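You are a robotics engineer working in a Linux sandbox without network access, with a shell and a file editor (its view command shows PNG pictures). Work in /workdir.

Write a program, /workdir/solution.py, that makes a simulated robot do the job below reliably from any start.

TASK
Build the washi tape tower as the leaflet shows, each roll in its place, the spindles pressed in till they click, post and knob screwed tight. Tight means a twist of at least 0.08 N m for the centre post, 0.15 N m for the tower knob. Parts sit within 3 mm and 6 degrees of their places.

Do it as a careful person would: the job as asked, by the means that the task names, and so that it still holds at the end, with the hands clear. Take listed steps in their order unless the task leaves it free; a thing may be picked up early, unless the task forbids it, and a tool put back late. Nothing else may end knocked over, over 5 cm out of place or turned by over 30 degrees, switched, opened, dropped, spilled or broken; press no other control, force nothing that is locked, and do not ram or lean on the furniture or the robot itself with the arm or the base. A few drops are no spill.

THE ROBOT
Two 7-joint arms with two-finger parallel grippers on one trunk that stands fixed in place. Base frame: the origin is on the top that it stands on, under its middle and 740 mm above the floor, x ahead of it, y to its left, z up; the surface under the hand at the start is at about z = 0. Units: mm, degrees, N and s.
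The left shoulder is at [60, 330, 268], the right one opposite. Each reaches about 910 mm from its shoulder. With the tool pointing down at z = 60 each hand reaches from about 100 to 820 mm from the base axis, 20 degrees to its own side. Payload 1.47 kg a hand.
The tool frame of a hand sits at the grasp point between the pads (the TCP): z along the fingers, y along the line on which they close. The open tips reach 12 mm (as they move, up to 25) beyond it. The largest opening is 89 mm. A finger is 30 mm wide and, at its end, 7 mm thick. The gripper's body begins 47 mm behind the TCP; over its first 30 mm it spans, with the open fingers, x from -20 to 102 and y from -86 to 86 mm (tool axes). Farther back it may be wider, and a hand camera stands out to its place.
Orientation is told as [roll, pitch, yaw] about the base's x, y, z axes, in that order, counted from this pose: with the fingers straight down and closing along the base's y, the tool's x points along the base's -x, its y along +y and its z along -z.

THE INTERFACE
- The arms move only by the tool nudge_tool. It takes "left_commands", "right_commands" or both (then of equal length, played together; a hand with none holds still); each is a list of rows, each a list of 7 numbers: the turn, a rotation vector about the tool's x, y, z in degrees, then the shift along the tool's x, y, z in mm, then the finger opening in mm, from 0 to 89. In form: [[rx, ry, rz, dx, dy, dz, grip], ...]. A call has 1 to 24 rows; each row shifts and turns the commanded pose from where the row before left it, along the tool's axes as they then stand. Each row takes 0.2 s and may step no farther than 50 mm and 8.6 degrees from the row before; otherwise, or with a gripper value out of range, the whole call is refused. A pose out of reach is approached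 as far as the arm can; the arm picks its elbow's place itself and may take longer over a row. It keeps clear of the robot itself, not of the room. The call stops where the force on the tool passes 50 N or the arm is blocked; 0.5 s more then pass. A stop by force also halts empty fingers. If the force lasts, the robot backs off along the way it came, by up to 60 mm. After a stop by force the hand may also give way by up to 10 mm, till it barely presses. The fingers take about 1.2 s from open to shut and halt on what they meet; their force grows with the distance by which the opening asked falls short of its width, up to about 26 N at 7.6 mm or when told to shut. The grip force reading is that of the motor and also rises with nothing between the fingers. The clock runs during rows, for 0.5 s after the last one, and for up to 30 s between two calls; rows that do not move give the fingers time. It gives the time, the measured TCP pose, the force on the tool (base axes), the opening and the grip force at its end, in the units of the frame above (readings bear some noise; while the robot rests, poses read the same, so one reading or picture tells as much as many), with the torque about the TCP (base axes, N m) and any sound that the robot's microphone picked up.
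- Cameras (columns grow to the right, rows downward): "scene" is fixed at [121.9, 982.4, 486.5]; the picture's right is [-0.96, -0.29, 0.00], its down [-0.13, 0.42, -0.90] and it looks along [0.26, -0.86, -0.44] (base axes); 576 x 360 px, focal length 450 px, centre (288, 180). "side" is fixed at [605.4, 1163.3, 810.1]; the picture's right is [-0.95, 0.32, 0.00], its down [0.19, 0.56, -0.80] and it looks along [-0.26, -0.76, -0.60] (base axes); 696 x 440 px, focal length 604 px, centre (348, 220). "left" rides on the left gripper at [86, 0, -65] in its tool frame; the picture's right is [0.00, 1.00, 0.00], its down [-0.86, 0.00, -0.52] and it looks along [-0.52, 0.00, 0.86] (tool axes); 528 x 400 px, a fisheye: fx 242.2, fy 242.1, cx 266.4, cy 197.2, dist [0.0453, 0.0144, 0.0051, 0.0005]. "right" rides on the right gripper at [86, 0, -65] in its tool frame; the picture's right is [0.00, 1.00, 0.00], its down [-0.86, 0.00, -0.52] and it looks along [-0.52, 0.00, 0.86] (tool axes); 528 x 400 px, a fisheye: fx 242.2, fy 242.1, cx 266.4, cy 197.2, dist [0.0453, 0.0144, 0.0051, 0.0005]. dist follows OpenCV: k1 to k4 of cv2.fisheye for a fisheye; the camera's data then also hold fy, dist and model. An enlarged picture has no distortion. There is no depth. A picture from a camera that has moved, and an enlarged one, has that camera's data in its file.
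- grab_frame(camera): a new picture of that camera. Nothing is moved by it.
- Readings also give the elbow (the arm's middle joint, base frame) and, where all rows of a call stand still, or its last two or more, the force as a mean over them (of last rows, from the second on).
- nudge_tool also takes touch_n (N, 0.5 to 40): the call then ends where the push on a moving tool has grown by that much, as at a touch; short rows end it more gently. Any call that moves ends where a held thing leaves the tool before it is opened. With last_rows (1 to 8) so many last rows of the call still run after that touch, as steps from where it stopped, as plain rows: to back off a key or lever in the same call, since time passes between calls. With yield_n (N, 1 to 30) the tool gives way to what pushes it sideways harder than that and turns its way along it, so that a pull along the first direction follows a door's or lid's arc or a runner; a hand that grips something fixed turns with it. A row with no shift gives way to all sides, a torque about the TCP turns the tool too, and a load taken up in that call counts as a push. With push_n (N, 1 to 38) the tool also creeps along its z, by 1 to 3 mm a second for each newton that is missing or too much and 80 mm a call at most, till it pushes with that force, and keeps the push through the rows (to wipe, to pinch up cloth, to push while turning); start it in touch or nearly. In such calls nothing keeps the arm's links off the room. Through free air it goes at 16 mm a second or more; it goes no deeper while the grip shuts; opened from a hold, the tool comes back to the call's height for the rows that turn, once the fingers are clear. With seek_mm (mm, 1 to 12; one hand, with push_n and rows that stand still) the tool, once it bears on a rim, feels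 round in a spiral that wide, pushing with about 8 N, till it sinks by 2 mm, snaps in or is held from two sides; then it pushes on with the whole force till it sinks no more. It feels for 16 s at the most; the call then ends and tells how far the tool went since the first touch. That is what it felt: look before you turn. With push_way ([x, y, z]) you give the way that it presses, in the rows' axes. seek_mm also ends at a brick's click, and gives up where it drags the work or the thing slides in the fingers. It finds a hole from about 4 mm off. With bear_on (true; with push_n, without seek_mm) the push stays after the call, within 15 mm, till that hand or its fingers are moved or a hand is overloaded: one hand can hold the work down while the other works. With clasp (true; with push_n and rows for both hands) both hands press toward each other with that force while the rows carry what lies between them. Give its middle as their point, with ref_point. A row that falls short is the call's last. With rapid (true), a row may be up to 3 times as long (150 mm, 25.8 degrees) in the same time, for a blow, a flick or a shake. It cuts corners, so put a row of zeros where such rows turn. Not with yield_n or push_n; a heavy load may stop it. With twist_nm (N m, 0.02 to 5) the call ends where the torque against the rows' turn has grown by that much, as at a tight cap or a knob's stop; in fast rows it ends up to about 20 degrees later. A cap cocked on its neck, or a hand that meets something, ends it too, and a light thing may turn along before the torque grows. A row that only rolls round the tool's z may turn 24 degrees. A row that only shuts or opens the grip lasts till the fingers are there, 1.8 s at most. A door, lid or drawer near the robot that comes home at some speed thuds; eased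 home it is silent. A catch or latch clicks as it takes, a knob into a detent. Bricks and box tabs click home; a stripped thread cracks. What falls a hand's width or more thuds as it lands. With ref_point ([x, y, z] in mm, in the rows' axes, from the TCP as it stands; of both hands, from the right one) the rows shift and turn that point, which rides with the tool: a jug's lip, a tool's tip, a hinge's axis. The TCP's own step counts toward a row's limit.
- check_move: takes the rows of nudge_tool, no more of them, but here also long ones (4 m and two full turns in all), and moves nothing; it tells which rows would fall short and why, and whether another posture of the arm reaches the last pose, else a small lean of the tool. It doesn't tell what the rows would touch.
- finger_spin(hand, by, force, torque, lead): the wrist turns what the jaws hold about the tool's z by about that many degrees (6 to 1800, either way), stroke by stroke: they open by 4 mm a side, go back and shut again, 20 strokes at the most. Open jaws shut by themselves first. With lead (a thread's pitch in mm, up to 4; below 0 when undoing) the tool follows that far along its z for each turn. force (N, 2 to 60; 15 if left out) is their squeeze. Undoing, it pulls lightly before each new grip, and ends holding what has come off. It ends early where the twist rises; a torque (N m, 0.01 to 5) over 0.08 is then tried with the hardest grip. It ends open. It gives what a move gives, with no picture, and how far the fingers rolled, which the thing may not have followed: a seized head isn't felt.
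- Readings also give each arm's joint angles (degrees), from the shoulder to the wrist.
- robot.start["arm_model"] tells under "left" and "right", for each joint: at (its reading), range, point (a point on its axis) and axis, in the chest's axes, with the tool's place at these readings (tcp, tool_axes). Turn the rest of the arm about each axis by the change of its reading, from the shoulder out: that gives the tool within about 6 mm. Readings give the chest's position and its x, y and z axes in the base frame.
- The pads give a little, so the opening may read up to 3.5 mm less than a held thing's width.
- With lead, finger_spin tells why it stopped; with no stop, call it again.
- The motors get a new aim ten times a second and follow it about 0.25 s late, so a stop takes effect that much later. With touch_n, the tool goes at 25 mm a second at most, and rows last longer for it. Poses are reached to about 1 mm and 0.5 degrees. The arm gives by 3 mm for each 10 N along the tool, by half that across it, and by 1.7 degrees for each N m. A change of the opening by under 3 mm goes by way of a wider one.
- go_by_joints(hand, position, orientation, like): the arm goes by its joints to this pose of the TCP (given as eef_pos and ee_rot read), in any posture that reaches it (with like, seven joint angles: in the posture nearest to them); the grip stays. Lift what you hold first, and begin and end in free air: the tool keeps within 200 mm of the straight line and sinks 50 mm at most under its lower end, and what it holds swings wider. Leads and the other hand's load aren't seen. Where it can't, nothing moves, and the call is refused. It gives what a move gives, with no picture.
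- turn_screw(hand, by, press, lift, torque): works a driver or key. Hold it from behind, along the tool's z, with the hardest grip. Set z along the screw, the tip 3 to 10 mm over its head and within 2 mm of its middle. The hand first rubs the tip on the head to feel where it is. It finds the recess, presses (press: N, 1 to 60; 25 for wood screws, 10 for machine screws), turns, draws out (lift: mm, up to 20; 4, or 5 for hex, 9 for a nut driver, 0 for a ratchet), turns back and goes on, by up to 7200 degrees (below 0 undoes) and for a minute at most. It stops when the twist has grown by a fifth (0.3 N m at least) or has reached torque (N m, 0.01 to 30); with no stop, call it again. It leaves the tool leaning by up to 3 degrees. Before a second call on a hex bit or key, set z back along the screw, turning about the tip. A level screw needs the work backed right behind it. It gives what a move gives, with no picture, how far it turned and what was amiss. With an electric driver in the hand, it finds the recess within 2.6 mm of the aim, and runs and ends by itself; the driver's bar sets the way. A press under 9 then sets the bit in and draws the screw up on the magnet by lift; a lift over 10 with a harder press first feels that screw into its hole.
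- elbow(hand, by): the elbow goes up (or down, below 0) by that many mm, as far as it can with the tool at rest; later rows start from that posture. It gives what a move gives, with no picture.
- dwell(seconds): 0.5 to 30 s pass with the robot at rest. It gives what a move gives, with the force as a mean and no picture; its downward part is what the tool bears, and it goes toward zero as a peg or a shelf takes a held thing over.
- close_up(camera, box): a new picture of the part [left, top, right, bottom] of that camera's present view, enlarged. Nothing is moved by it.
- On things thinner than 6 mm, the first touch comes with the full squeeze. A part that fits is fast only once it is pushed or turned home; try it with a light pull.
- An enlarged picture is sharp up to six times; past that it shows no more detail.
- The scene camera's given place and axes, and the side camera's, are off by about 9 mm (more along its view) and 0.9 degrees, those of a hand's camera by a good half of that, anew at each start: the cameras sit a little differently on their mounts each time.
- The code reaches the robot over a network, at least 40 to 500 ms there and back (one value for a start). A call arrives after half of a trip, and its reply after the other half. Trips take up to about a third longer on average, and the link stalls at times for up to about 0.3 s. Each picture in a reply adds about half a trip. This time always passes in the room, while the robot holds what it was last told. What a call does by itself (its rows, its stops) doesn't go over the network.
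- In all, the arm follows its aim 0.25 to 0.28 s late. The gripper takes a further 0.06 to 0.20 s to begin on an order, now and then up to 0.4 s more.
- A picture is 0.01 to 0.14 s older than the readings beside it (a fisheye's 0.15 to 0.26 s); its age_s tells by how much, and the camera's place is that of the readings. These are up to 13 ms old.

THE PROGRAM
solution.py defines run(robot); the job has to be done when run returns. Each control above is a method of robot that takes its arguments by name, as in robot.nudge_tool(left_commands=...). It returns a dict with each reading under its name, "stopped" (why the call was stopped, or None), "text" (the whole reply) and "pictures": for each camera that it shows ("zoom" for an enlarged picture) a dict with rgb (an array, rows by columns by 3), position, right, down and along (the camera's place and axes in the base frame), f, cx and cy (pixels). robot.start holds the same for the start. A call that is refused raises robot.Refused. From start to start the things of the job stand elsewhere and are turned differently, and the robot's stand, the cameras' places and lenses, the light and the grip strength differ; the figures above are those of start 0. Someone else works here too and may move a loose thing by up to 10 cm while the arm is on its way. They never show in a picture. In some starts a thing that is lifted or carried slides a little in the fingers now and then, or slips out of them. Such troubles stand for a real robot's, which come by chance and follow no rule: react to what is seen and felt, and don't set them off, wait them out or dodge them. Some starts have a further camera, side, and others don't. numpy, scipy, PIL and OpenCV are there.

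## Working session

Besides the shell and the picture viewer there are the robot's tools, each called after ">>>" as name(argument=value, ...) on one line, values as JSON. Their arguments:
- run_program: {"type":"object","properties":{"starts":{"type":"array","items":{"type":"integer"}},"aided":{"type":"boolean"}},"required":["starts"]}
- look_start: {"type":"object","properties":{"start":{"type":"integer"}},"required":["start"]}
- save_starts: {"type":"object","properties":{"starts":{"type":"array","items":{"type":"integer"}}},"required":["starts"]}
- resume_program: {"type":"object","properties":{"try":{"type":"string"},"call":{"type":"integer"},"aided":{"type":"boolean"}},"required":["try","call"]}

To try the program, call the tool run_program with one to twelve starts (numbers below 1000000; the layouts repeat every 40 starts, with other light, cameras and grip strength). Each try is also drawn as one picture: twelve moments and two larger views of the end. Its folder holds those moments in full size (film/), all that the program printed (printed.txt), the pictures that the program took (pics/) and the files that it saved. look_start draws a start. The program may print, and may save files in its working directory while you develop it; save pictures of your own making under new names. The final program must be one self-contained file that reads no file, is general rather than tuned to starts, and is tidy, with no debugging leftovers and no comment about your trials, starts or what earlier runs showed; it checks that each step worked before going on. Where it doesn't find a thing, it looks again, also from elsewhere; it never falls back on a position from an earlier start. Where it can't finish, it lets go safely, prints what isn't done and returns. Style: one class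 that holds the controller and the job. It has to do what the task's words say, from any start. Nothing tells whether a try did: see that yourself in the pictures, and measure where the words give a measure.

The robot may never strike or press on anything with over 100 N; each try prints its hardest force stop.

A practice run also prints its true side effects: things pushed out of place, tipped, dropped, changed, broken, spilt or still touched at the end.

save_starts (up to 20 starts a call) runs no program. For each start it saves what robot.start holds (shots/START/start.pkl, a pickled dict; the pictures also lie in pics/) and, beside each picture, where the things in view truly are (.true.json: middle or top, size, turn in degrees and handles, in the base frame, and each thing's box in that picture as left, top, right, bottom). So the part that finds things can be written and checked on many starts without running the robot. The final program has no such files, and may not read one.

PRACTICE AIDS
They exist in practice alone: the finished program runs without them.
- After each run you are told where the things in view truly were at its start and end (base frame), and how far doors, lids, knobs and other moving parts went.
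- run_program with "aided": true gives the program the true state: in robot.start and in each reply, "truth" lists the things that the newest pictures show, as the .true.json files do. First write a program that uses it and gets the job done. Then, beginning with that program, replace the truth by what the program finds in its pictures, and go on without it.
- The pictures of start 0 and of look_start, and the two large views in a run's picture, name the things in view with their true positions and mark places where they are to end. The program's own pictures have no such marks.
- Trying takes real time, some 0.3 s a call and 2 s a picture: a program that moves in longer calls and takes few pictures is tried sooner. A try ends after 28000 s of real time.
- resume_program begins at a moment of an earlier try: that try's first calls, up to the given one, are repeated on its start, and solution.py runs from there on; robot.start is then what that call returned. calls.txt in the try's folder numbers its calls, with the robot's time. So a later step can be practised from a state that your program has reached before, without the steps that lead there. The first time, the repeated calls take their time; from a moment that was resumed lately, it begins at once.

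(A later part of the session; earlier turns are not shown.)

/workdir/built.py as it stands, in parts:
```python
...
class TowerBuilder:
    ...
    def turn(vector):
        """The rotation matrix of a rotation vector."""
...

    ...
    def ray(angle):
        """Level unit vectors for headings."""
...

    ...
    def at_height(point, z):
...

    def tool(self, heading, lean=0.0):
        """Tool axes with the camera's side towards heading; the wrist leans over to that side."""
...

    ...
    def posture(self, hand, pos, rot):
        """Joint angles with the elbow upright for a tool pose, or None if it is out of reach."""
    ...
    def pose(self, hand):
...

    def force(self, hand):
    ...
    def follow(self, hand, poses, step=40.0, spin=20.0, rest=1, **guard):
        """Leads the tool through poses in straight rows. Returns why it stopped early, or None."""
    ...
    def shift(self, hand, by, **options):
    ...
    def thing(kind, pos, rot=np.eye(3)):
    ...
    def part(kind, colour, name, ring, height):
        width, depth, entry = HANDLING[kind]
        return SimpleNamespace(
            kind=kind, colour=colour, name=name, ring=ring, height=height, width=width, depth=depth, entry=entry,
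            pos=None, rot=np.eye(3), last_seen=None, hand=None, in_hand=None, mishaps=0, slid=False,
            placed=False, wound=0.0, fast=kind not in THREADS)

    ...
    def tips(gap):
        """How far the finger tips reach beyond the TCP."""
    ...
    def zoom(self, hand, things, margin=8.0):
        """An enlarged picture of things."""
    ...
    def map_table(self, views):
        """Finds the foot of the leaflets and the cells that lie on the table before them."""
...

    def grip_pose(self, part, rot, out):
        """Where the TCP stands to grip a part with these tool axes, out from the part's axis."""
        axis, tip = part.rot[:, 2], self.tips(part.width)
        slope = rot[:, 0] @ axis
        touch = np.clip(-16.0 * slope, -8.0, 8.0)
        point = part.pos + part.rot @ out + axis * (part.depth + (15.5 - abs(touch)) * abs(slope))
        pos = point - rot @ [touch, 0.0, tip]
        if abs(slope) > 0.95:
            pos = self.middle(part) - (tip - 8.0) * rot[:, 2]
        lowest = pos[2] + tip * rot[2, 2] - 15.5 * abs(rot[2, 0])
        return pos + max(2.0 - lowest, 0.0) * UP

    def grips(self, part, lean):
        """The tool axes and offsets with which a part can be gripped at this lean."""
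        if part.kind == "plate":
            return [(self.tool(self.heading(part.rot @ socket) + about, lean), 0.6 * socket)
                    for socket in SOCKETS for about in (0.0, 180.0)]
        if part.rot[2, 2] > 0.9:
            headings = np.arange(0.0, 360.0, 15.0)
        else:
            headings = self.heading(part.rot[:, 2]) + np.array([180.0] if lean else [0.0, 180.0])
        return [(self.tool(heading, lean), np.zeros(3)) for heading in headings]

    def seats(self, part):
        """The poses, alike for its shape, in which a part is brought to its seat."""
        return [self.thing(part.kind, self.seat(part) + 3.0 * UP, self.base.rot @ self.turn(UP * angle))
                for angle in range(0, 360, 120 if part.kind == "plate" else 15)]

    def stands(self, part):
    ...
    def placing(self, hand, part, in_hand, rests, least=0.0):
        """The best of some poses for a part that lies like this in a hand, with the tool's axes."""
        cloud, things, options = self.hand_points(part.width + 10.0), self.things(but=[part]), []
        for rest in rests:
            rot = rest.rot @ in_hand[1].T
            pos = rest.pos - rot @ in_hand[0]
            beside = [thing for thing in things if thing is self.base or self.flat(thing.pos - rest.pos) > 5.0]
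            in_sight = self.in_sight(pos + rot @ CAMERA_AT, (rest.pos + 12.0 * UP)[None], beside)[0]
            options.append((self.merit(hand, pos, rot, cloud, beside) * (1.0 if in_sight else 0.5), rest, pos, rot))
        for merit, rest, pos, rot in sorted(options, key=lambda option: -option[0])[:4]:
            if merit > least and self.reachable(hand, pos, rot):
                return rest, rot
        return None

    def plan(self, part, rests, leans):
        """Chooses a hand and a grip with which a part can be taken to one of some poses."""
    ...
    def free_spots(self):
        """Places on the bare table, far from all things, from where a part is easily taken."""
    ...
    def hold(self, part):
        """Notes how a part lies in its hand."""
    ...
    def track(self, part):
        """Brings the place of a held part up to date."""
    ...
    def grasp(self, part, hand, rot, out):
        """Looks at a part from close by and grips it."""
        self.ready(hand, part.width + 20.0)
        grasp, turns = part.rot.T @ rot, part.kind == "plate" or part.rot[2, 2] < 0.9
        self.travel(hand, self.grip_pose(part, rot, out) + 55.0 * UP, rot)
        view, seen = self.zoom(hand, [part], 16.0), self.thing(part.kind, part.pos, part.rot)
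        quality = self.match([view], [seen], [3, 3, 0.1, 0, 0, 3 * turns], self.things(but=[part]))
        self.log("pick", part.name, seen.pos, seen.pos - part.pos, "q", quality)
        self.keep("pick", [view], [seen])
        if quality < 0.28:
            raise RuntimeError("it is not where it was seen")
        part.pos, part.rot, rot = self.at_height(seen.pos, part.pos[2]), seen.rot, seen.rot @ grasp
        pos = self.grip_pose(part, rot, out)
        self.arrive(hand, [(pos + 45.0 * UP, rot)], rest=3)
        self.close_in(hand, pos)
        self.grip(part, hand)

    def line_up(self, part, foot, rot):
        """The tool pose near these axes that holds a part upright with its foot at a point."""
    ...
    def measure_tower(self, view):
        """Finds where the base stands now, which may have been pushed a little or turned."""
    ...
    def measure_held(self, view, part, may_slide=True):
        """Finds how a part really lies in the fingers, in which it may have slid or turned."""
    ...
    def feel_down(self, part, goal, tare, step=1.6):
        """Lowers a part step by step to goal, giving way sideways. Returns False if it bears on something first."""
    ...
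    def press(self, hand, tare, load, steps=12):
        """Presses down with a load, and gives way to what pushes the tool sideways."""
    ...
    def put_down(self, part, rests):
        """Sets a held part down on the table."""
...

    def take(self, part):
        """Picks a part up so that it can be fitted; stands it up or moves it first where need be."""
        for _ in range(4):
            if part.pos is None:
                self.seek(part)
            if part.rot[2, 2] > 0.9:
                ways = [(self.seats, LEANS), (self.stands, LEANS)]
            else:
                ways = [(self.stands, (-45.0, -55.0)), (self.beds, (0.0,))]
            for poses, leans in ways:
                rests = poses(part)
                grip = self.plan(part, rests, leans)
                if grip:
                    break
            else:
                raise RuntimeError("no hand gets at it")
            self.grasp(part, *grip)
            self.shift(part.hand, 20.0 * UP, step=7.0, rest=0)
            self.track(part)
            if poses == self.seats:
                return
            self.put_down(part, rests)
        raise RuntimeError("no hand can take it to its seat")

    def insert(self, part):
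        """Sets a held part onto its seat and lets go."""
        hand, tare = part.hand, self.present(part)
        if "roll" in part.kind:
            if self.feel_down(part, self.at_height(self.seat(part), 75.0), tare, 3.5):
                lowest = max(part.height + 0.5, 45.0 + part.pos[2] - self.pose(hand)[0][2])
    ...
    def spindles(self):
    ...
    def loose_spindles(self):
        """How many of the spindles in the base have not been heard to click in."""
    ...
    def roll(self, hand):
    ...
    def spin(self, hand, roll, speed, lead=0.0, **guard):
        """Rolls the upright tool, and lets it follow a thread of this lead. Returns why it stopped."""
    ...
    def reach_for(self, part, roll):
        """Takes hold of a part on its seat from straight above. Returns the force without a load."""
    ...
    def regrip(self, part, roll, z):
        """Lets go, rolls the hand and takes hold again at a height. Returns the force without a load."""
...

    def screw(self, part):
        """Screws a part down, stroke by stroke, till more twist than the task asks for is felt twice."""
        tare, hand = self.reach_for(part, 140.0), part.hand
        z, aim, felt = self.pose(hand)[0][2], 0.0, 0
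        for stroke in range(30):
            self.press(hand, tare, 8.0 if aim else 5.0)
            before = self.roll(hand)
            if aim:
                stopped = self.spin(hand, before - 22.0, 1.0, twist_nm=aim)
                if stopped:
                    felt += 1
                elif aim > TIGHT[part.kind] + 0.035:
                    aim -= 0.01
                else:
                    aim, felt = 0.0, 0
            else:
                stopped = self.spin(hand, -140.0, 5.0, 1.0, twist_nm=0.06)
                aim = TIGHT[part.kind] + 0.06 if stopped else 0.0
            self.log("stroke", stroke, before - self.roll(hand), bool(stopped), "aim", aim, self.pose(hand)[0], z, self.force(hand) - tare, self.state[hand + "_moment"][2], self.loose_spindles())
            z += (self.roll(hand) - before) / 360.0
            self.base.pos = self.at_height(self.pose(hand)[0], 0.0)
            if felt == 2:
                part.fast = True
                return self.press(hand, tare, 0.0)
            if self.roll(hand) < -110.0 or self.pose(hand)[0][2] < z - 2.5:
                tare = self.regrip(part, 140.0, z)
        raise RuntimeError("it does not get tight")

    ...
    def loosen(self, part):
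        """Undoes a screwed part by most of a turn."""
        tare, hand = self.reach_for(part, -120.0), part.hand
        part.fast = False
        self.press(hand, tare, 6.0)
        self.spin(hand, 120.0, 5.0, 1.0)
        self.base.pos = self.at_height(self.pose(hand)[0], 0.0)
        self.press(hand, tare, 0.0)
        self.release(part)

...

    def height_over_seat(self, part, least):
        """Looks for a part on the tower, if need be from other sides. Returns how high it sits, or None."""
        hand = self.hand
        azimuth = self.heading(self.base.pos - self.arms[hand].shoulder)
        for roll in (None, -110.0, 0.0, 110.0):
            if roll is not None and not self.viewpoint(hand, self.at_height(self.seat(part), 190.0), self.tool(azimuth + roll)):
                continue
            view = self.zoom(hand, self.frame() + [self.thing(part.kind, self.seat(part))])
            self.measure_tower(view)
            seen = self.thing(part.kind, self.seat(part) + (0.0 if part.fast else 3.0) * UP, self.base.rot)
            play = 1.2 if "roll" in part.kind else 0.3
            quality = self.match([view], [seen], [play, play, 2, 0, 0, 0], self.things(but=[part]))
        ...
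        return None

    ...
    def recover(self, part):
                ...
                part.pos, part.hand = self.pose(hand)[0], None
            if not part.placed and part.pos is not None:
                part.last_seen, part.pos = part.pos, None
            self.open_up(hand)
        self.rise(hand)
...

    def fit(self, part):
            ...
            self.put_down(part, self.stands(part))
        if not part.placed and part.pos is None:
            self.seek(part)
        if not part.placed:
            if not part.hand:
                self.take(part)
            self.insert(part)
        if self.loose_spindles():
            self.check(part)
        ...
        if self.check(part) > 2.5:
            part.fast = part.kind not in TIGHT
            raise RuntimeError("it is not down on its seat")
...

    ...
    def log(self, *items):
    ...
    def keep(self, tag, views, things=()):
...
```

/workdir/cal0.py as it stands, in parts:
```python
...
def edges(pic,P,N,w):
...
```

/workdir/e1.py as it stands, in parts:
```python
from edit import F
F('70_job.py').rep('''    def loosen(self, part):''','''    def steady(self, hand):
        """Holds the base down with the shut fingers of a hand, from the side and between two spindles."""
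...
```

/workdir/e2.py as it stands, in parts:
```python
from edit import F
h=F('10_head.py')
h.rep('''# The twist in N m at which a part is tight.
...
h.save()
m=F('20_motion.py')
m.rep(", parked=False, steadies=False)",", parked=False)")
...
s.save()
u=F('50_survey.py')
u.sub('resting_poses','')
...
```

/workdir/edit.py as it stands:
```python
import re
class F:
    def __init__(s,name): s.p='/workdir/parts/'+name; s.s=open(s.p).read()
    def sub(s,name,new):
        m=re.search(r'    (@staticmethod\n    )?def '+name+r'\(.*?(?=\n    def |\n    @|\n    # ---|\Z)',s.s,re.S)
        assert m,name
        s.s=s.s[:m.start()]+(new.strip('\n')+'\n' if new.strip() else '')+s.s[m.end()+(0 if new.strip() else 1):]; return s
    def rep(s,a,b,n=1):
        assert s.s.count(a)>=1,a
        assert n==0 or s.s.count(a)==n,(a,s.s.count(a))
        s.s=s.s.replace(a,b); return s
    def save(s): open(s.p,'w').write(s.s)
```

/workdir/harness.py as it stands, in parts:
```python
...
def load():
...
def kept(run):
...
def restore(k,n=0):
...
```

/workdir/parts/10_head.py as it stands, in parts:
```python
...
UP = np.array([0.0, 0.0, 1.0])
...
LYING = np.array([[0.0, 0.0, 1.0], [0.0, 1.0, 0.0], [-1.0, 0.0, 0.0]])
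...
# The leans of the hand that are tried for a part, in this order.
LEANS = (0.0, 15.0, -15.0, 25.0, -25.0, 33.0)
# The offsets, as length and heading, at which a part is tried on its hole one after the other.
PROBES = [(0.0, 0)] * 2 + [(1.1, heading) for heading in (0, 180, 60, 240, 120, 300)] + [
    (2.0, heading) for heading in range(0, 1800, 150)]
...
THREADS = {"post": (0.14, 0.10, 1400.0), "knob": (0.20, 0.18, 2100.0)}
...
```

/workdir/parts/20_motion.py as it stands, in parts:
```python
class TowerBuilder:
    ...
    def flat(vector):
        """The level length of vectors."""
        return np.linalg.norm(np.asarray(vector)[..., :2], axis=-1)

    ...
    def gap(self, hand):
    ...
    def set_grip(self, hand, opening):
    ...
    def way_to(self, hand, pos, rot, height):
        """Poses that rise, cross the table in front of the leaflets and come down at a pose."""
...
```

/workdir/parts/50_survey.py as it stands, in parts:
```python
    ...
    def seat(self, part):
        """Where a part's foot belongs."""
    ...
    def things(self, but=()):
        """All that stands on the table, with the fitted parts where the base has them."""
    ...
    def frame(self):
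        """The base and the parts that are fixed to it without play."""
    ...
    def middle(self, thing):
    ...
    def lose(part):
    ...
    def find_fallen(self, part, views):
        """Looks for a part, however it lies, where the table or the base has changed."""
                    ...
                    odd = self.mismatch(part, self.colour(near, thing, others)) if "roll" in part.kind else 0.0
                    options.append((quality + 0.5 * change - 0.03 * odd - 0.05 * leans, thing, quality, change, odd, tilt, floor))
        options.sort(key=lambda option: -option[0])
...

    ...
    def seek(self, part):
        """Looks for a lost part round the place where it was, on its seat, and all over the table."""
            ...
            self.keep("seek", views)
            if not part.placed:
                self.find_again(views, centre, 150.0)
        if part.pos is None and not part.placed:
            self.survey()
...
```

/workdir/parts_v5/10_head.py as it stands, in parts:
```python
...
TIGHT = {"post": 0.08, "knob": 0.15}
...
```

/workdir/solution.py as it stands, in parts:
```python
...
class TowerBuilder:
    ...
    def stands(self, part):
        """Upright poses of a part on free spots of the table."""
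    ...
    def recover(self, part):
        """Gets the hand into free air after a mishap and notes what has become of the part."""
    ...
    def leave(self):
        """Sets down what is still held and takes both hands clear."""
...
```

View /workdir/v/a.png

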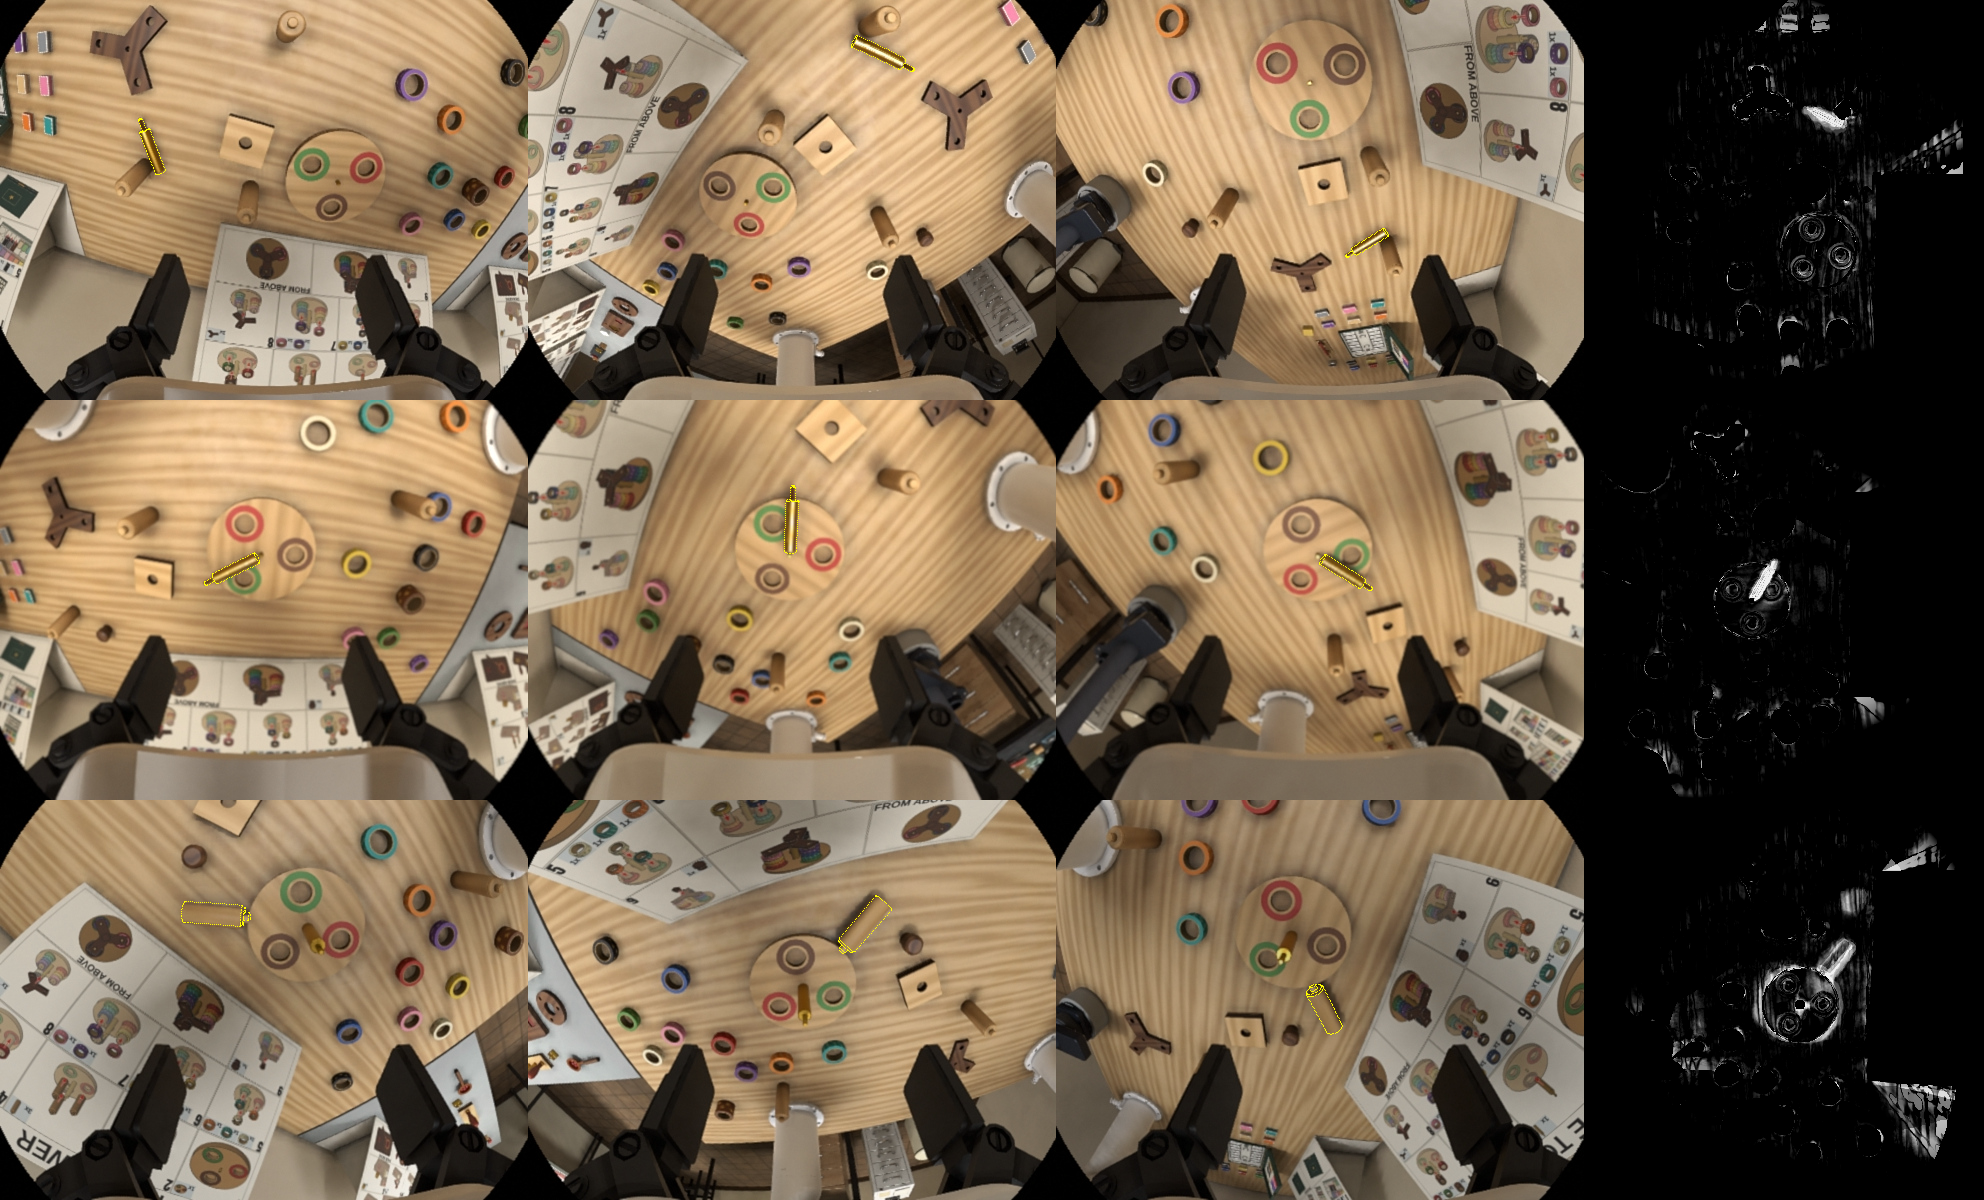

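```bash
cd /workdir && cat > e3.py <<'E'
from edit import F
u=F('50_survey.py')
u.rep('''                    options.append((quality + 0.5''','''                    if (thing.pos[2] + self.shapes[part.kind].edges[:, :3] @ thing.rot[2]).min() > -2.0:
                        options.append((quality + 0.5''')
u.save()
p=F('60_plan.py')
p.sub('grip_pose','''
    def grip_pose(self, part, rot, out):
        """Where the TCP stands to grip a part with these tool axes, out from the usual point on its axis."""
        axis, tip = part.rot[:, 2], self.tips(part.width)
        slope = rot[:, 0] @ axis
        touch = np.clip(-16.0 * slope, -8.0, 8.0)
        point = part.pos + axis * (part.depth + (15.5 - abs(touch)) * abs(slope))
        pos = point - rot @ [touch, 0.0, tip]
        if rot[:, 2] @ axis > -0.65:
            point = self.middle(part)
            pos = point - (tip - 8.0) * rot[:, 2]
        floor = max(point[2] - part.width / 2.0, 0.0) if axis[2] < 0.5 else 0.0
        lowest = pos[2] + tip * rot[2, 2] - 15.5 * abs(rot[2, 0])
        return pos + part.rot @ out + max(floor + 2.0 - lowest, 0.0) * UP
''')
p.sub('grips','''
    def grips(self, part, lean):
        """The tool axes and offsets with which a part can be gripped at this lean."""
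        if part.kind == "plate":
            return [(self.tool(self.heading(part.rot @ socket) + about, lean), 0.6 * socket)
                    for socket in SOCKETS for about in (0.0, 180.0)]
        if self.level_with(part):
            return [(self.tool(heading, lean), np.zeros(3)) for heading in range(0, 360, 15)]
        slides = (0.0, -20.0, 18.0) if part.kind in ("post", "spindle") and abs(lean) < 40.0 else (0.0,)
        return [(self.tool(self.heading(part.rot[:, 2]) + about, lean), slide * UP)
                for about in (180.0, 0.0) for slide in slides]

    @staticmethod
    def level_with(part):
        return part.rot[2, 2] > 0.995
''')
p.rep('''            rot = rest.rot @ in_hand[1].T
            pos = rest.pos - rot @ in_hand[0]
''','''            rot = rest.rot @ in_hand[1].T
            pos = rest.pos - rot @ in_hand[0]
            if rot[2, 2] > -0.5:
                continue
''')
p.save()
for name in ('60_plan.py',):
    F(name).rep('level_with','upright',0).save()
j=F('70_job.py')
j.sub('steady','').sub('unhand','')
j.sub('take','''
    def take(self, part):
        """Picks a part up so that it can be fitted; stands it up or moves it first where need be."""
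        for _ in range(5):
            if part.pos is None:
                self.seek(part)
            if part.placed:
                return
            if self.upright(part):
                ways = [(self.seats, LEANS), (self.stands, LEANS)]
            elif part.rot[2, 2] > 0.7:
                ways = [(self.stands, LEANS + STEEP_LEANS)]
            else:
                ways = [(self.stands, STEEP_LEANS), (self.beds, LEANS + STEEP_LEANS)]
            for poses, leans in ways:
                rests = poses(part)
                grip = self.plan(part, rests, leans)
                if grip:
                    break
            else:
                raise RuntimeError("no hand gets at it")
            self.grasp(part, *grip)
            self.shift(part.hand, 20.0 * UP, step=7.0, rest=0)
            self.track(part)
            if poses == self.seats:
                return
            self.put_down(part, rests)
        raise RuntimeError("no hand can take it to its seat")
''')
j.rep('part.kind == "plate" or part.rot[2, 2] < 0.9','part.kind == "plate" or not self.upright(part)')
j.sub('enter','''
    def gauge(self, part, tare):
        """Finds how far a part that has slid sticks out of the fingers, by a touch beside its hole."""
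        hand = part.hand
        self.shift(hand, 12.0 * UP)
        self.track(part)
        beside = self.seat(part) + 5.0 * self.pose(hand)[1][:, 1]
        self.follow(hand, [self.line_up(part, self.at_height(beside, part.pos[2]), self.arms[hand].aim[1])], rest=3)
        self.feel_down(part, self.at_height(beside, part.entry - 12.0), tare)
        part.pos, part.slid = self.at_height(part.pos, part.entry), False
        self.hold(part)

    def enter(self, part, tare):
        """Brings a part into its hole or onto its pins; where it bears on a rim, tries again beside it."""
        hand, rim = part.hand, 88.5 if part.kind == "plate" else part.entry
        for length, heading in PROBES:
            if part.kind == "spindle" and self.clicks > len(self.spindles()):
                return
            if part.slid:
                self.gauge(part, tare)
            goal = self.at_height(self.seat(part) + length * self.ray(heading), rim - 3.5)
            if self.force(hand)[2] > tare[2] + 1.2:
                self.shift(hand, 3.0 * UP, rest=0)
                lifted = self.at_height(goal, part.pos[2] + 2.5)
                self.follow(hand, [self.line_up(part, lifted, self.arms[hand].aim[1])], rest=3)
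            if self.feel_down(part, goal, tare) or part.pos[2] < rim - 2.0:
                return
            self.log("contact", length, heading, part.pos - self.seat(part), part.entry - part.height)
            part.slid = part.pos[2] > part.entry + 3.0
            if part.pos[2] > part.entry + 0.7:
                part.pos = self.at_height(part.pos, part.entry)
                self.hold(part)
            view = self.zoom(hand, [self.base, part])
            self.keep("contact", [view], [part] + self.frame())
            self.measure_held(view, part, False)
            self.measure_tower(view)
        raise RuntimeError("it does not go in")
''')
j.sub('screw','''
    def screw(self, part):
        """Screws a part down, stroke by stroke, till more twist than the task asks for is felt twice."""
        tare, hand = self.reach_for(part, 140.0), part.hand
        (most, least, free), z = THREADS[part.kind], self.pose(hand)[0][2]
        twist, felt = None, 0
        for stroke in range(26):
            self.press(hand, tare, 8.0 if twist else 5.0, 6)
            before = self.roll(hand)
            if twist:
                stopped = self.spin(hand, before - 21.0, 0.9, twist_nm=max(twist, least))
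                felt += bool(stopped)
                if not stopped:
                    twist = twist - 0.015 if twist > least - 0.02 else None
            else:
                stopped = self.spin(hand, -140.0, 20.0 if part.wound + 280.0 <= free else 5.0, 1.0, twist_nm=0.06)
                part.wound += before - self.roll(hand)
                z -= (before - self.roll(hand)) / 360.0
                twist, felt = most if stopped else None, 0
            self.log("stroke", stroke, before - self.roll(hand), bool(stopped), "twist", twist, felt, self.pose(hand)[0], z, self.force(hand) - tare, self.state[hand + "_moment"][2], self.loose_spindles())
            self.base.pos = self.at_height(self.pose(hand)[0], 0.0)
            if felt == 2:
                part.fast = True
                return self.press(hand, tare, 0.0, 4)
            tare = self.regrip(part, self.roll(hand) if twist and self.roll(hand) > -110.0 else 140.0, z)
        raise RuntimeError("it does not get tight")
''')
j.rep('''        self.spin(hand, 120.0, 5.0, 1.0)
''','''        self.spin(hand, 120.0, 5.0, 1.0)
        part.wound -= 240.0
''')
j.rep('self.press(hand, tare, 6.0)\n        self.spin(hand, 120.0','self.press(hand, tare, 10.0)\n        self.spin(hand, 120.0')
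j.rep('''    def height_over_seat(self, part, least):
        """Looks for a part on the tower, if need be from other sides. Returns how high it sits, or None."""''','''    def height_over_seat(self, part, least, sides=4):
        """Looks for a part on the tower, from so many sides at most. Returns how high it sits, or None."""''')
j.rep("for roll in (None, -110.0, 0.0, 110.0):","for roll in (None, -110.0, 0.0, 110.0)[:sides]:")
j.rep('''            if not part.placed and part.pos is not None:
                part.last_seen, part.pos = part.pos, None
''','''            if not part.placed:
                self.lose(part)
''')
j.rep('''        if not part.placed and part.pos is None:
            self.seek(part)
        if not part.placed:
            if not part.hand:
                self.take(part)
            self.insert(part)
''','''        if not part.placed and not part.hand:
            self.take(part)
        if not part.placed:
            self.insert(part)
''')
j.rep("not in TIGHT","not in THREADS")
j.save()
h=F('10_head.py')
h.rep('''LEANS = (0.0, 15.0, -15.0, 25.0, -25.0, 33.0)
''','''LEANS = (0.0, 15.0, -15.0, 25.0, -25.0, 33.0)
STEEP_LEANS = (-45.0, -55.0)
''').save()
E
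PYTHONPATH=. python3 e3.py && cat > t17.py <<'E'
from harness import *
from built import *
import cProfile,pstats
for run,pi,mid,ax in (('023_start11',0,[439.72,-223.14,7.85],[-0.91,-0.42,0]),('023_start8',0,[318.88,-83.84,22.85],[0.49,-0.87,0]),('020_start5',1,[458.15,145.82,13],[-.63,.78,0])):
    K=kept(run); k=[k for k in K if k['tag']=='seek'][0]
    b=restore(k); views=k['views']; part=b.parts[pi]
    del b.log; b.log=lambda *a: print(*[np.round(x,2) if not isinstance(x,str) else x for x in a])
    old=[kk for kk in K if kk['tag']=='survey'][0]['views']
    b.map_table(old)
    if pi==1:
        bo=restore([kk for kk in K if kk['tag']=='pick'][0]); b.first_look=old,bo.things()
        cProfile.run('b.find_fallen(part,views)','/tmp/p'); pstats.Stats('/tmp/p').sort_stats('cumtime').print_stats(12)
    b.reachable=lambda hand,pos,rot: b.posture(hand,pos,rot) is not None
    part.rot=b.turn(UP*b.heading(np.array(ax)))@LYING; part.pos=np.zeros(3); part.pos=np.array(mid)-b.middle(part)
    print(run,b.free_spots())
    for poses,leans in [(b.stands,STEEP_LEANS),(b.beds,LEANS+STEEP_LEANS)]:
        t=time.time(); rests=poses(part); g=b.plan(part,rests,leans); print(poses.__name__,len(rests),g and (g[0],g[2]),time.time()-t)
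E
timeout 500 python3 t17.py
```

```text
023_start11 [array([300.,  20.,   0.]), array([ 320., -140.,    0.])]
stands 24 None 0.009376049041748047
plan centre post left lean 15.0 heading -155.22 13.97
beds 4 ('left', array([ 0.,  0., 18.])) 0.17177987098693848
023_start8 [array([ 440., -120.,    0.]), array([440.,   0.,   0.]), array([160., -80.,   0.]), array([220.,  60.,   0.])]
plan centre post right lean -45.0 heading 119.39 6.73
stands 48 ('right', array([0., 0., 0.])) 0.4113292694091797
plan centre post left lean 0.0 heading -60.61 9.0
beds 10 ('left', array([ 0.,  0., 18.])) 0.19832229614257812
  change [454. 172.  15.] 0.56
  change [480. 140.  15.] 0.49
  change [678. 422.  15.] 0.42
  fallen? spindle in the brown ring 0.82 [458.15 145.82  13.  ] [-0.63  0.78  0.  ] [ 0.56  0.51  0.   90.    0.  ]
  fallen? spindle in the brown ring 0.81 [457.95 145.86  13.  ] [-0.62  0.79  0.  ] [ 0.56  0.51  0.   90.    0.  ]
  fallen? spindle in the brown ring 0.77 [463.84 138.69  13.  ] [ 0.62 -0.78 -0.  ] [ 0.51  0.52  0.   90.    0.  ]
  fallen? spindle in the brown ring 0.77 [463.83 138.64  13.  ] [ 0.62 -0.78 -0.  ] [ 0.51  0.52  0.   90.    0.  ]
Tue Dec 22 03:28:38 2026    /tmp/p

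         1375660 function calls (1372153 primitive calls) in 39.342 seconds

   Ordered by: cumulative time
   List reduced from 258 to 12 due to restriction <12>

   ncalls  tottime  percall  cumtime  percall filename:lineno(function)
        1    0.000    0.000   39.342   39.342 {built-in method builtins.exec}
        1    0.000    0.000   39.342   39.342 <string>:1(<module>)
        1    0.007    0.007   39.342   39.342 /workdir/built.py:903(find_fallen)
      589    1.217    0.002   23.185    0.039 /workdir/built.py:476(visible)
        1    0.216    0.216   20.922   20.922 /workdir/built.py:709(mark_changes)
       13    0.583    0.045   20.604    1.585 /workdir/built.py:696(tones)
      589    9.306    0.016   18.685    0.032 /workdir/built.py:491(in_sight)
 3585/133    0.006    0.000   12.165    0.091 {built-in method builtins.max}
      108    0.002    0.000   12.163    0.113 /workdir/built.py:923(<genexpr>)
       72    2.402    0.033   12.161    0.169 /workdir/built.py:536(match)
    63109    0.294    0.000   11.195    0.000 /workdir/built.py:139(flat)


020_start5 [array([460., -80.,   0.]), array([240., 100.,   0.]), array([360., -80.,   0.])]
stands 36 None 0.049458980560302734
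plan spindle in the brown ring left lean 0.0 heading -51.07 19.12
beds 7 ('left', array([0., 0., 0.])) 0.16311979293823242
```

```bash
cd /workdir && python3 - <<'E'
import sys; sys.path.insert(0,'.')
from edit import F
F('20_motion.py').rep("return np.linalg.norm(np.asarray(vector)[..., :2], axis=-1)","vector = np.asarray(vector)\n        return np.sqrt(vector[..., 0] ** 2 + vector[..., 1] ** 2)").save()
E
cat > exp8.py <<'E'
class Experiment(TowerBuilder):
    dropping = None

    def call(self, control, **options):
        reply = super().call(control, **options)
        for t in reply.get("truth", []) if control in ("grab_frame", "close_up") else []:
            old = self.known.get((t["name"], tuple(t["centre"])))
            if old is None and self.first_look and t["centre"][2] < 60:
                self.log("    truth", t["name"], t["centre"], t["yaw"], t["tilt"])
            self.known[t["name"], tuple(t["centre"])] = 1
        return reply

    def travel(self, hand, pos, rot, height=190.0):
        part, self.dropping = self.dropping, None
        if part is None or part.hand is None:
            self.dropping = part
            return super().travel(hand, pos, rot, height)
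        poses = self.way_to(hand, pos, rot, height)
        k = int(self.random.integers(1, len(poses) - 1))
        self.follow(hand, poses[:k], rest=0)
        self.arms[hand].grip = part.width + 14.0
        self.follow(hand, poses[k:k + 2], rest=1)
        self.log("DROP", part.name, self.pose(hand)[0], k, len(poses))
        self.set_grip(hand, 0.0)
        raise RuntimeError("let go for practice")

    def persist(self, step, part):
        for part.mishaps in range(5):
            try:
                if part.mishaps:
                    self.recover(part)
                return step(part)
            except (RuntimeError, self.robot.Refused) as mishap:
                print(f"{part.name}: {mishap}")
                self.log("TROUBLE", part.name, mishap, self.pose(self.hand)[0], self.gap(self.hand), self.loose_spindles())
                if self.state["time"] > 1250:
                    break
        raise LookupError(f"the step with the {part.name} keeps failing")

    def aside(self, part):
        if not part.hand:
            self.take(part)
        self.put_down(part, self.stands(part))

    def survey_views(self, shift):
        if shift and self.first_look:
            raise LookupError("not in one survey")
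        return super().survey_views(shift)

    def build(self):
        self.known = {}
        self.random = np.random.default_rng(int(abs(self.robot.start["left_eef_pos"][1]) * 10))
        self.persist(self.prepare, self.base)
        self.parts[0].fast = True
        for index in (0, 1, 4, 16, 7):
            part = self.dropping = self.parts[index]
            if self.state["time"] > 1050:
                break
            try:
                self.persist(self.aside if index == 16 or (index > 1 and not self.parts[1].placed) else self.fit, part)
                self.log("DONE", part.name)
            except LookupError as reason:
                print(reason)
                self.log("FAILED", part.name, reason)
                self.leave()
                if part.pos is None and not part.placed:
                    self.parts[index].pos = np.array([2000.0, 0.0, 0.0])
                part.hand = None
        self.dropping = None
        self.leave()


def run(robot):
    Experiment(robot).build()
E
python3 - <<'E'
import re
s=open('/workdir/exp8.py').read()
s=s.replace('''            part = self.dropping = self.parts[index]
''','''            part = self.dropping = self.parts[index]
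''')
open('/workdir/exp8.py','w').write(s)
E
cat mk.py; python3 mk.py exp8.py && python3 -c "import ast;ast.parse(open('solution.py').read())"; grep -n "disturbed\|TIGHT\|resting_poses" solution.py; python3 - <<'E'
import json,glob
print(json.load(open(glob.glob('/workdir/shots/1/pics/*.true.json')[0]))['things'][0])
E
```

```text
"""mk.py [exp.py]: builds solution.py (with debugging), optionally with an experiment appended"""
import sys,glob
src=''.join(open(f).read() for f in sorted(glob.glob('/workdir/parts/*.py')))
for e in sys.argv[1:]: src+='\n\n'+open(e).read()
open('/workdir/solution.py','w').write(src)
compile(src,'solution.py','exec'); print(len(src))
94295
{'name': 'tape tower base', 'centre': [230.0, 383.0, 13.0], 'size': [148.0, 148.0, 25.0], 'yaw': 4.0, 'tilt': 0, 'foot_top_z': [0.0, 25.0], 'box': [339, 226, 402, 258]}
```

>>> run_program(starts=[2,4,13,15], aided=true)

```text
start 2: the program ran to its end; ended at 1141 s after 554 calls; force stops 0; side effects: none; picture: runs/025_start2/film.png
truly, at the start (base frame, mm): tape tower base middle [425.0, 412.0, 13.0], turned -81.0 degrees; three-armed plate middle [199.0, 244.0, 5.0], turned -16.0 degrees; maple washi roll middle [298.0, 385.0, 8.0], turned 10.0 degrees; striped washi roll middle [317.0, 677.0, 8.0], turned -102.0 degrees; daisy washi roll middle [90.0, 640.0, 8.0], turned 65.0 degrees; spotted washi roll middle [555.0, 690.0, 8.0], turned 123.0 degrees; fern washi roll middle [470.0, 702.0, 8.0], turned -179.0 degrees; striped washi roll middle [416.0, 599.0, 8.0], turned 122.0 degrees; starry washi roll middle [495.0, 579.0, 8.0], turned 68.0 degrees; spotted washi roll middle [178.0, 750.0, 8.0], turned 53.0 degrees; maple washi roll middle [253.0, 780.0, 15.0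], turned 129.0 degrees; fern washi roll middle [175.0, 536.0, 8.0], turned 178.0 degrees; starry washi roll middle [188.0, 419.0, 8.0], turned 16.0 degrees; centre post middle [387.0, 258.0, 46.0], turned -98.0 degrees; tape spindle middle [255.0, 623.0, 41.0], turned -87.0 degrees; tape spindle middle [229.0, 499.0, 41.0], turned -12.0 degrees
truly, at the end (base frame, mm): tape tower base middle [425.0, 412.0, 13.0], turned -81.0 degrees; three-armed plate middle [199.0, 244.0, 5.0], turned -16.0 degrees; maple washi roll middle [291.0, 391.0, 8.0], turned 5.0 degrees; striped washi roll middle [317.0, 677.0, 8.0], turned -102.0 degrees; daisy washi roll middle [90.0, 640.0, 8.0], turned 65.0 degrees; spotted washi roll middle [555.0, 690.0, 8.0], turned 123.0 degrees; fern washi roll middle [470.0, 702.0, 8.0], turned -179.0 degrees; striped washi roll middle [416.0, 599.0, 8.0], turned 122.0 degrees; starry washi roll middle [495.0, 579.0, 8.0], turned 68.0 degrees; spotted washi roll middle [178.0, 750.0, 8.0], turned 53.0 degrees; maple washi roll middle [318.0, 99.0, 15.0], turned 166.0 degrees; fern washi roll middle [482.0, 100.0, 8.0], turned 74.0 degrees; starry washi roll middle [188.0, 419.0, 8.0], turned 16.0 degrees; centre post middle [531.0, 350.0, 8.0], turned -17.0 degrees; tape spindle middle [255.0, 623.0, 41.0], turned -87.0 degrees; tape spindle middle [229.0, 499.0, 41.0], turned -12.0 degrees
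centre post: let go for practice
centre post: no hand gets at it
centre post: no hand gets at it
centre post: no hand gets at it
centre post: no hand gets at it
the step with the centre post keeps failing
spindle in the brown ring: the fingers met something on their way down
spindle in the brown ring: let go for practice
spindle in the brown ring: it is not where it was seen
spindle in the brown ring: it is not where it was seen
spindle in the brown ring: it is not where it was seen
the step with the spindle in the brown ring keeps failing
brown roll: let go for practice
knob: let go for practice
knob: the hand finds no room to set it down
knob: the hand finds no room to set it down
knob: the hand finds no room to set it down
knob: the hand finds no room to set it down
the step with the knob keeps failing
Setting down failed: the hand finds no room to set it down
cream roll: let go for practice

start 4: the program ran to its end; ended at 1109 s after 459 calls; force stops 0; side effects: none; picture: runs/025_start4/film.png
truly, at the start (base frame, mm): tape tower base middle [408.0, 86.0, 13.0], turned -90.0 degrees; three-armed plate middle [209.0, -119.0, 5.0], turned -48.0 degrees; maple washi roll middle [418.0, 256.0, 8.0], turned -73.0 degrees; striped washi roll middle [573.0, 425.0, 8.0], turned 126.0 degrees; daisy washi roll middle [342.0, 220.0, 8.0], turned -96.0 degrees; spotted washi roll middle [333.0, 393.0, 8.0], turned -39.0 degrees; fern washi roll middle [96.0, 414.0, 8.0], turned 71.0 degrees; striped washi roll middle [448.0, 413.0, 8.0], turned 122.0 degrees; starry washi roll middle [178.0, 473.0, 8.0], turned -31.0 degrees; spotted washi roll middle [494.0, 305.0, 8.0], turned 59.0 degrees; maple washi roll middle [358.0, 465.0,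 15.0], turned 14.0 degrees; fern washi roll middle [99.0, 186.0, 8.0], turned -57.0 degrees; starry washi roll middle [228.0, 167.0, 8.0], turned 114.0 degrees; centre post middle [419.0, -69.0, 46.0], turned -82.0 degrees; tape spindle middle [259.0, 317.0, 41.0], turned -97.0 degrees; tape spindle middle [241.0, 29.0, 41.0], turned -164.0 degrees
truly, at the end (base frame, mm): tape tower base middle [405.0, 86.0, 13.0], turned -90.0 degrees; three-armed plate middle [209.0, -119.0, 5.0], turned -48.0 degrees; maple washi roll middle [418.0, 256.0, 8.0], turned -73.0 degrees; striped washi roll middle [573.0, 425.0, 8.0], turned 126.0 degrees; daisy washi roll middle [342.0, 220.0, 8.0], turned -96.0 degrees; spotted washi roll middle [333.0, 393.0, 8.0], turned -39.0 degrees; fern washi roll middle [96.0, 414.0, 8.0], turned 71.0 degrees; striped washi roll middle [448.0, 413.0, 8.0], turned 122.0 degrees; starry washi roll middle [178.0, 473.0, 8.0], turned -31.0 degrees; spotted washi roll middle [494.0, 305.0, 8.0], turned 59.0 degrees; maple washi roll middle [400.0, 339.0, 15.0], turned 123.0 degrees; fern washi roll middle [302.0, -221.0, 8.0], turned -66.0 degrees; starry washi roll middle [228.0, 167.0, 8.0], turned 114.0 degrees; centre post middle [405.0, 86.0, 57.0], turned -39.0 degrees; tape spindle middle [445.0, 116.0, 28.0], turned 179.0 degrees; tape spindle middle [241.0, 29.0, 41.0], turned -164.0 degrees
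centre post: let go for practice
centre post: it is not down on its seat
spindle in the brown ring: let go for practice
spindle in the brown ring: it is not where it was seen
spindle in the brown ring: it is not where it was seen
spindle in the brown ring: no hand gets at it
spindle in the brown ring: it is not where it was seen
the step with the spindle in the brown ring keeps failing
brown roll: it is not where it was seen
brown roll: let go for practice
knob: let go for practice
cream roll: let go for practice

start 13: the program ran to its end; ended at 1176 s after 614 calls; force stops 0; side effects: none; picture: runs/025_start13/film.png
truly, at the start (base frame, mm): tape tower base middle [366.0, -54.0, 13.0], turned -88.0 degrees; three-armed plate middle [243.0, -324.0, 5.0], turned -126.0 degrees; maple washi roll middle [268.0, 243.0, 8.0], turned -172.0 degrees; striped washi roll middle [303.0, 69.0, 8.0], turned 34.0 degrees; daisy washi roll middle [143.0, 99.0, 8.0], turned -122.0 degrees; spotted washi roll middle [217.0, 109.0, 8.0], turned -121.0 degrees; fern washi roll middle [484.0, 250.0, 8.0], turned -58.0 degrees; striped washi roll middle [203.0, 337.0, 8.0], turned -102.0 degrees; starry washi roll middle [351.0, 235.0, 8.0], turned -80.0 degrees; spotted washi roll middle [119.0, -5.0, 8.0], turned 61.0 degrees; maple washi roll middle [69.0, 202.0, 15.0], turned -173.0 degrees; fern washi roll middle [305.0, 324.0, 8.0], turned -173.0 degrees; starry washi roll middle [405.0, 150.0, 8.0], turned -66.0 degrees; centre post middle [413.0, -211.0, 46.0], turned -82.0 degrees; tape spindle middle [193.0, -55.0, 41.0], turned -76.0 degrees; tape spindle middle [237.0, 20.0, 41.0], turned -98.0 degrees
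truly, at the end (base frame, mm): tape tower base middle [364.0, -68.0, 13.0], turned -88.0 degrees; three-armed plate middle [243.0, -324.0, 5.0], turned -126.0 degrees; maple washi roll middle [268.0, 243.0, 8.0], turned -172.0 degrees; striped washi roll middle [303.0, 69.0, 8.0], turned 34.0 degrees; daisy washi roll middle [143.0, 99.0, 8.0], turned -122.0 degrees; spotted washi roll middle [217.0, 109.0, 8.0], turned -121.0 degrees; fern washi roll middle [484.0, 250.0, 8.0], turned -58.0 degrees; striped washi roll middle [203.0, 337.0, 8.0], turned -102.0 degrees; starry washi roll middle [351.0, 235.0, 8.0], turned -80.0 degrees; spotted washi roll middle [119.0, -5.0, 8.0], turned 61.0 degrees; maple washi roll middle [160.0, -141.0, 20.0], turned -19.0 degrees; fern washi roll middle [305.0, 324.0, 8.0], turned -173.0 degrees; starry washi roll middle [405.0, 150.0, 8.0], turned -66.0 degrees; centre post middle [364.0, -68.0, 57.0], turned -69.0 degrees; tape spindle middle [173.0, -106.0, 16.0], turned -29.0 degrees; tape spindle middle [410.0, -66.0, 47.0], turned 58.0 degrees
centre post: let go for practice
centre post: it is not down on its seat
spindle in the brown ring: let go for practice
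spindle in the brown ring: it is not where it was seen
spindle in the brown ring: it is not seen on the tower
spindle in the brown ring: no hand gets at it
spindle in the brown ring: no hand gets at it
the step with the spindle in the brown ring keeps failing
brown roll: let go for practice
brown roll: no hand gets at it
brown roll: it is not where it was seen
brown roll: no hand gets at it
brown roll: it is not where it was seen
the step with the brown roll keeps failing
knob: let go for practice

start 15: the program ran to its end; ended at 1165 s after 823 calls; force stops 0; side effects: none; picture: runs/025_start15/film.png
truly, at the start (base frame, mm): tape tower base middle [386.0, 15.0, 13.0], turned -90.0 degrees; three-armed plate middle [199.0, -272.0, 5.0], turned 115.0 degrees; maple washi roll middle [240.0, -31.0, 8.0], turned 155.0 degrees; striped washi roll middle [322.0, -113.0, 8.0], turned 151.0 degrees; daisy washi roll middle [327.0, 297.0, 8.0], turned -55.0 degrees; spotted washi roll middle [455.0, 145.0, 8.0], turned -160.0 degrees; fern washi roll middle [548.0, 316.0, 8.0], turned -52.0 degrees; striped washi roll middle [300.0, 138.0, 8.0], turned -84.0 degrees; starry washi roll middle [319.0, 209.0, 8.0], turned 90.0 degrees; spotted washi roll middle [209.0, 326.0, 8.0], turned 128.0 degrees; maple washi roll middle [308.0, 372.0, 15.0], turned 129.0 degrees; fern washi roll middle [471.0, 361.0, 8.0], turned -120.0 degrees; starry washi roll middle [433.0, 287.0, 8.0], turned -36.0 degrees; centre post middle [408.0, -160.0, 46.0], turned -84.0 degrees; tape spindle middle [490.0, -221.0, 41.0], turned 133.0 degrees; tape spindle middle [306.0, -299.0, 41.0], turned -144.0 degrees
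truly, at the end (base frame, mm): tape tower base middle [387.0, 15.0, 13.0], turned -90.0 degrees; three-armed plate middle [199.0, -272.0, 5.0], turned 115.0 degrees; maple washi roll middle [240.0, -31.0, 8.0], turned 155.0 degrees; striped washi roll middle [322.0, -113.0, 8.0], turned 151.0 degrees; daisy washi roll middle [327.0, 297.0, 8.0], turned -55.0 degrees; spotted washi roll middle [455.0, 145.0, 8.0], turned -160.0 degrees; fern washi roll middle [548.0, 316.0, 8.0], turned -52.0 degrees; striped washi roll middle [300.0, 138.0, 8.0], turned -84.0 degrees; starry washi roll middle [319.0, 209.0, 8.0], turned 90.0 degrees; spotted washi roll middle [209.0, 326.0, 8.0], turned 128.0 degrees; maple washi roll middle [434.0, 15.0, 30.0], turned -165.0 degrees; fern washi roll middle [433.0, 14.0, 53.0], turned 38.0 degrees; starry washi roll middle [433.0, 287.0, 8.0], turned -36.0 degrees; centre post middle [402.0, -82.0, 14.0], turned -150.0 degrees; tape spindle middle [490.0, -221.0, 41.0], turned 133.0 degrees; tape spindle middle [433.0, 15.0, 48.0], turned -61.0 degrees
centre post: let go for practice
centre post: no hand gets at it
centre post: no hand gets at it
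centre post: no hand gets at it
centre post: no hand gets at it
the step with the centre post keeps failing
spindle in the brown ring: let go for practice
brown roll: let go for practice
brown roll: the hand finds no room to set it down
brown roll: the hand finds no room to set it down
knob: let go for practice
knob: it is not where it was seen
knob: no hand gets at it
knob: it is not where it was seen
knob: it is not where it was seen
the step with the knob keeps failing
cream roll: let go for practice
```

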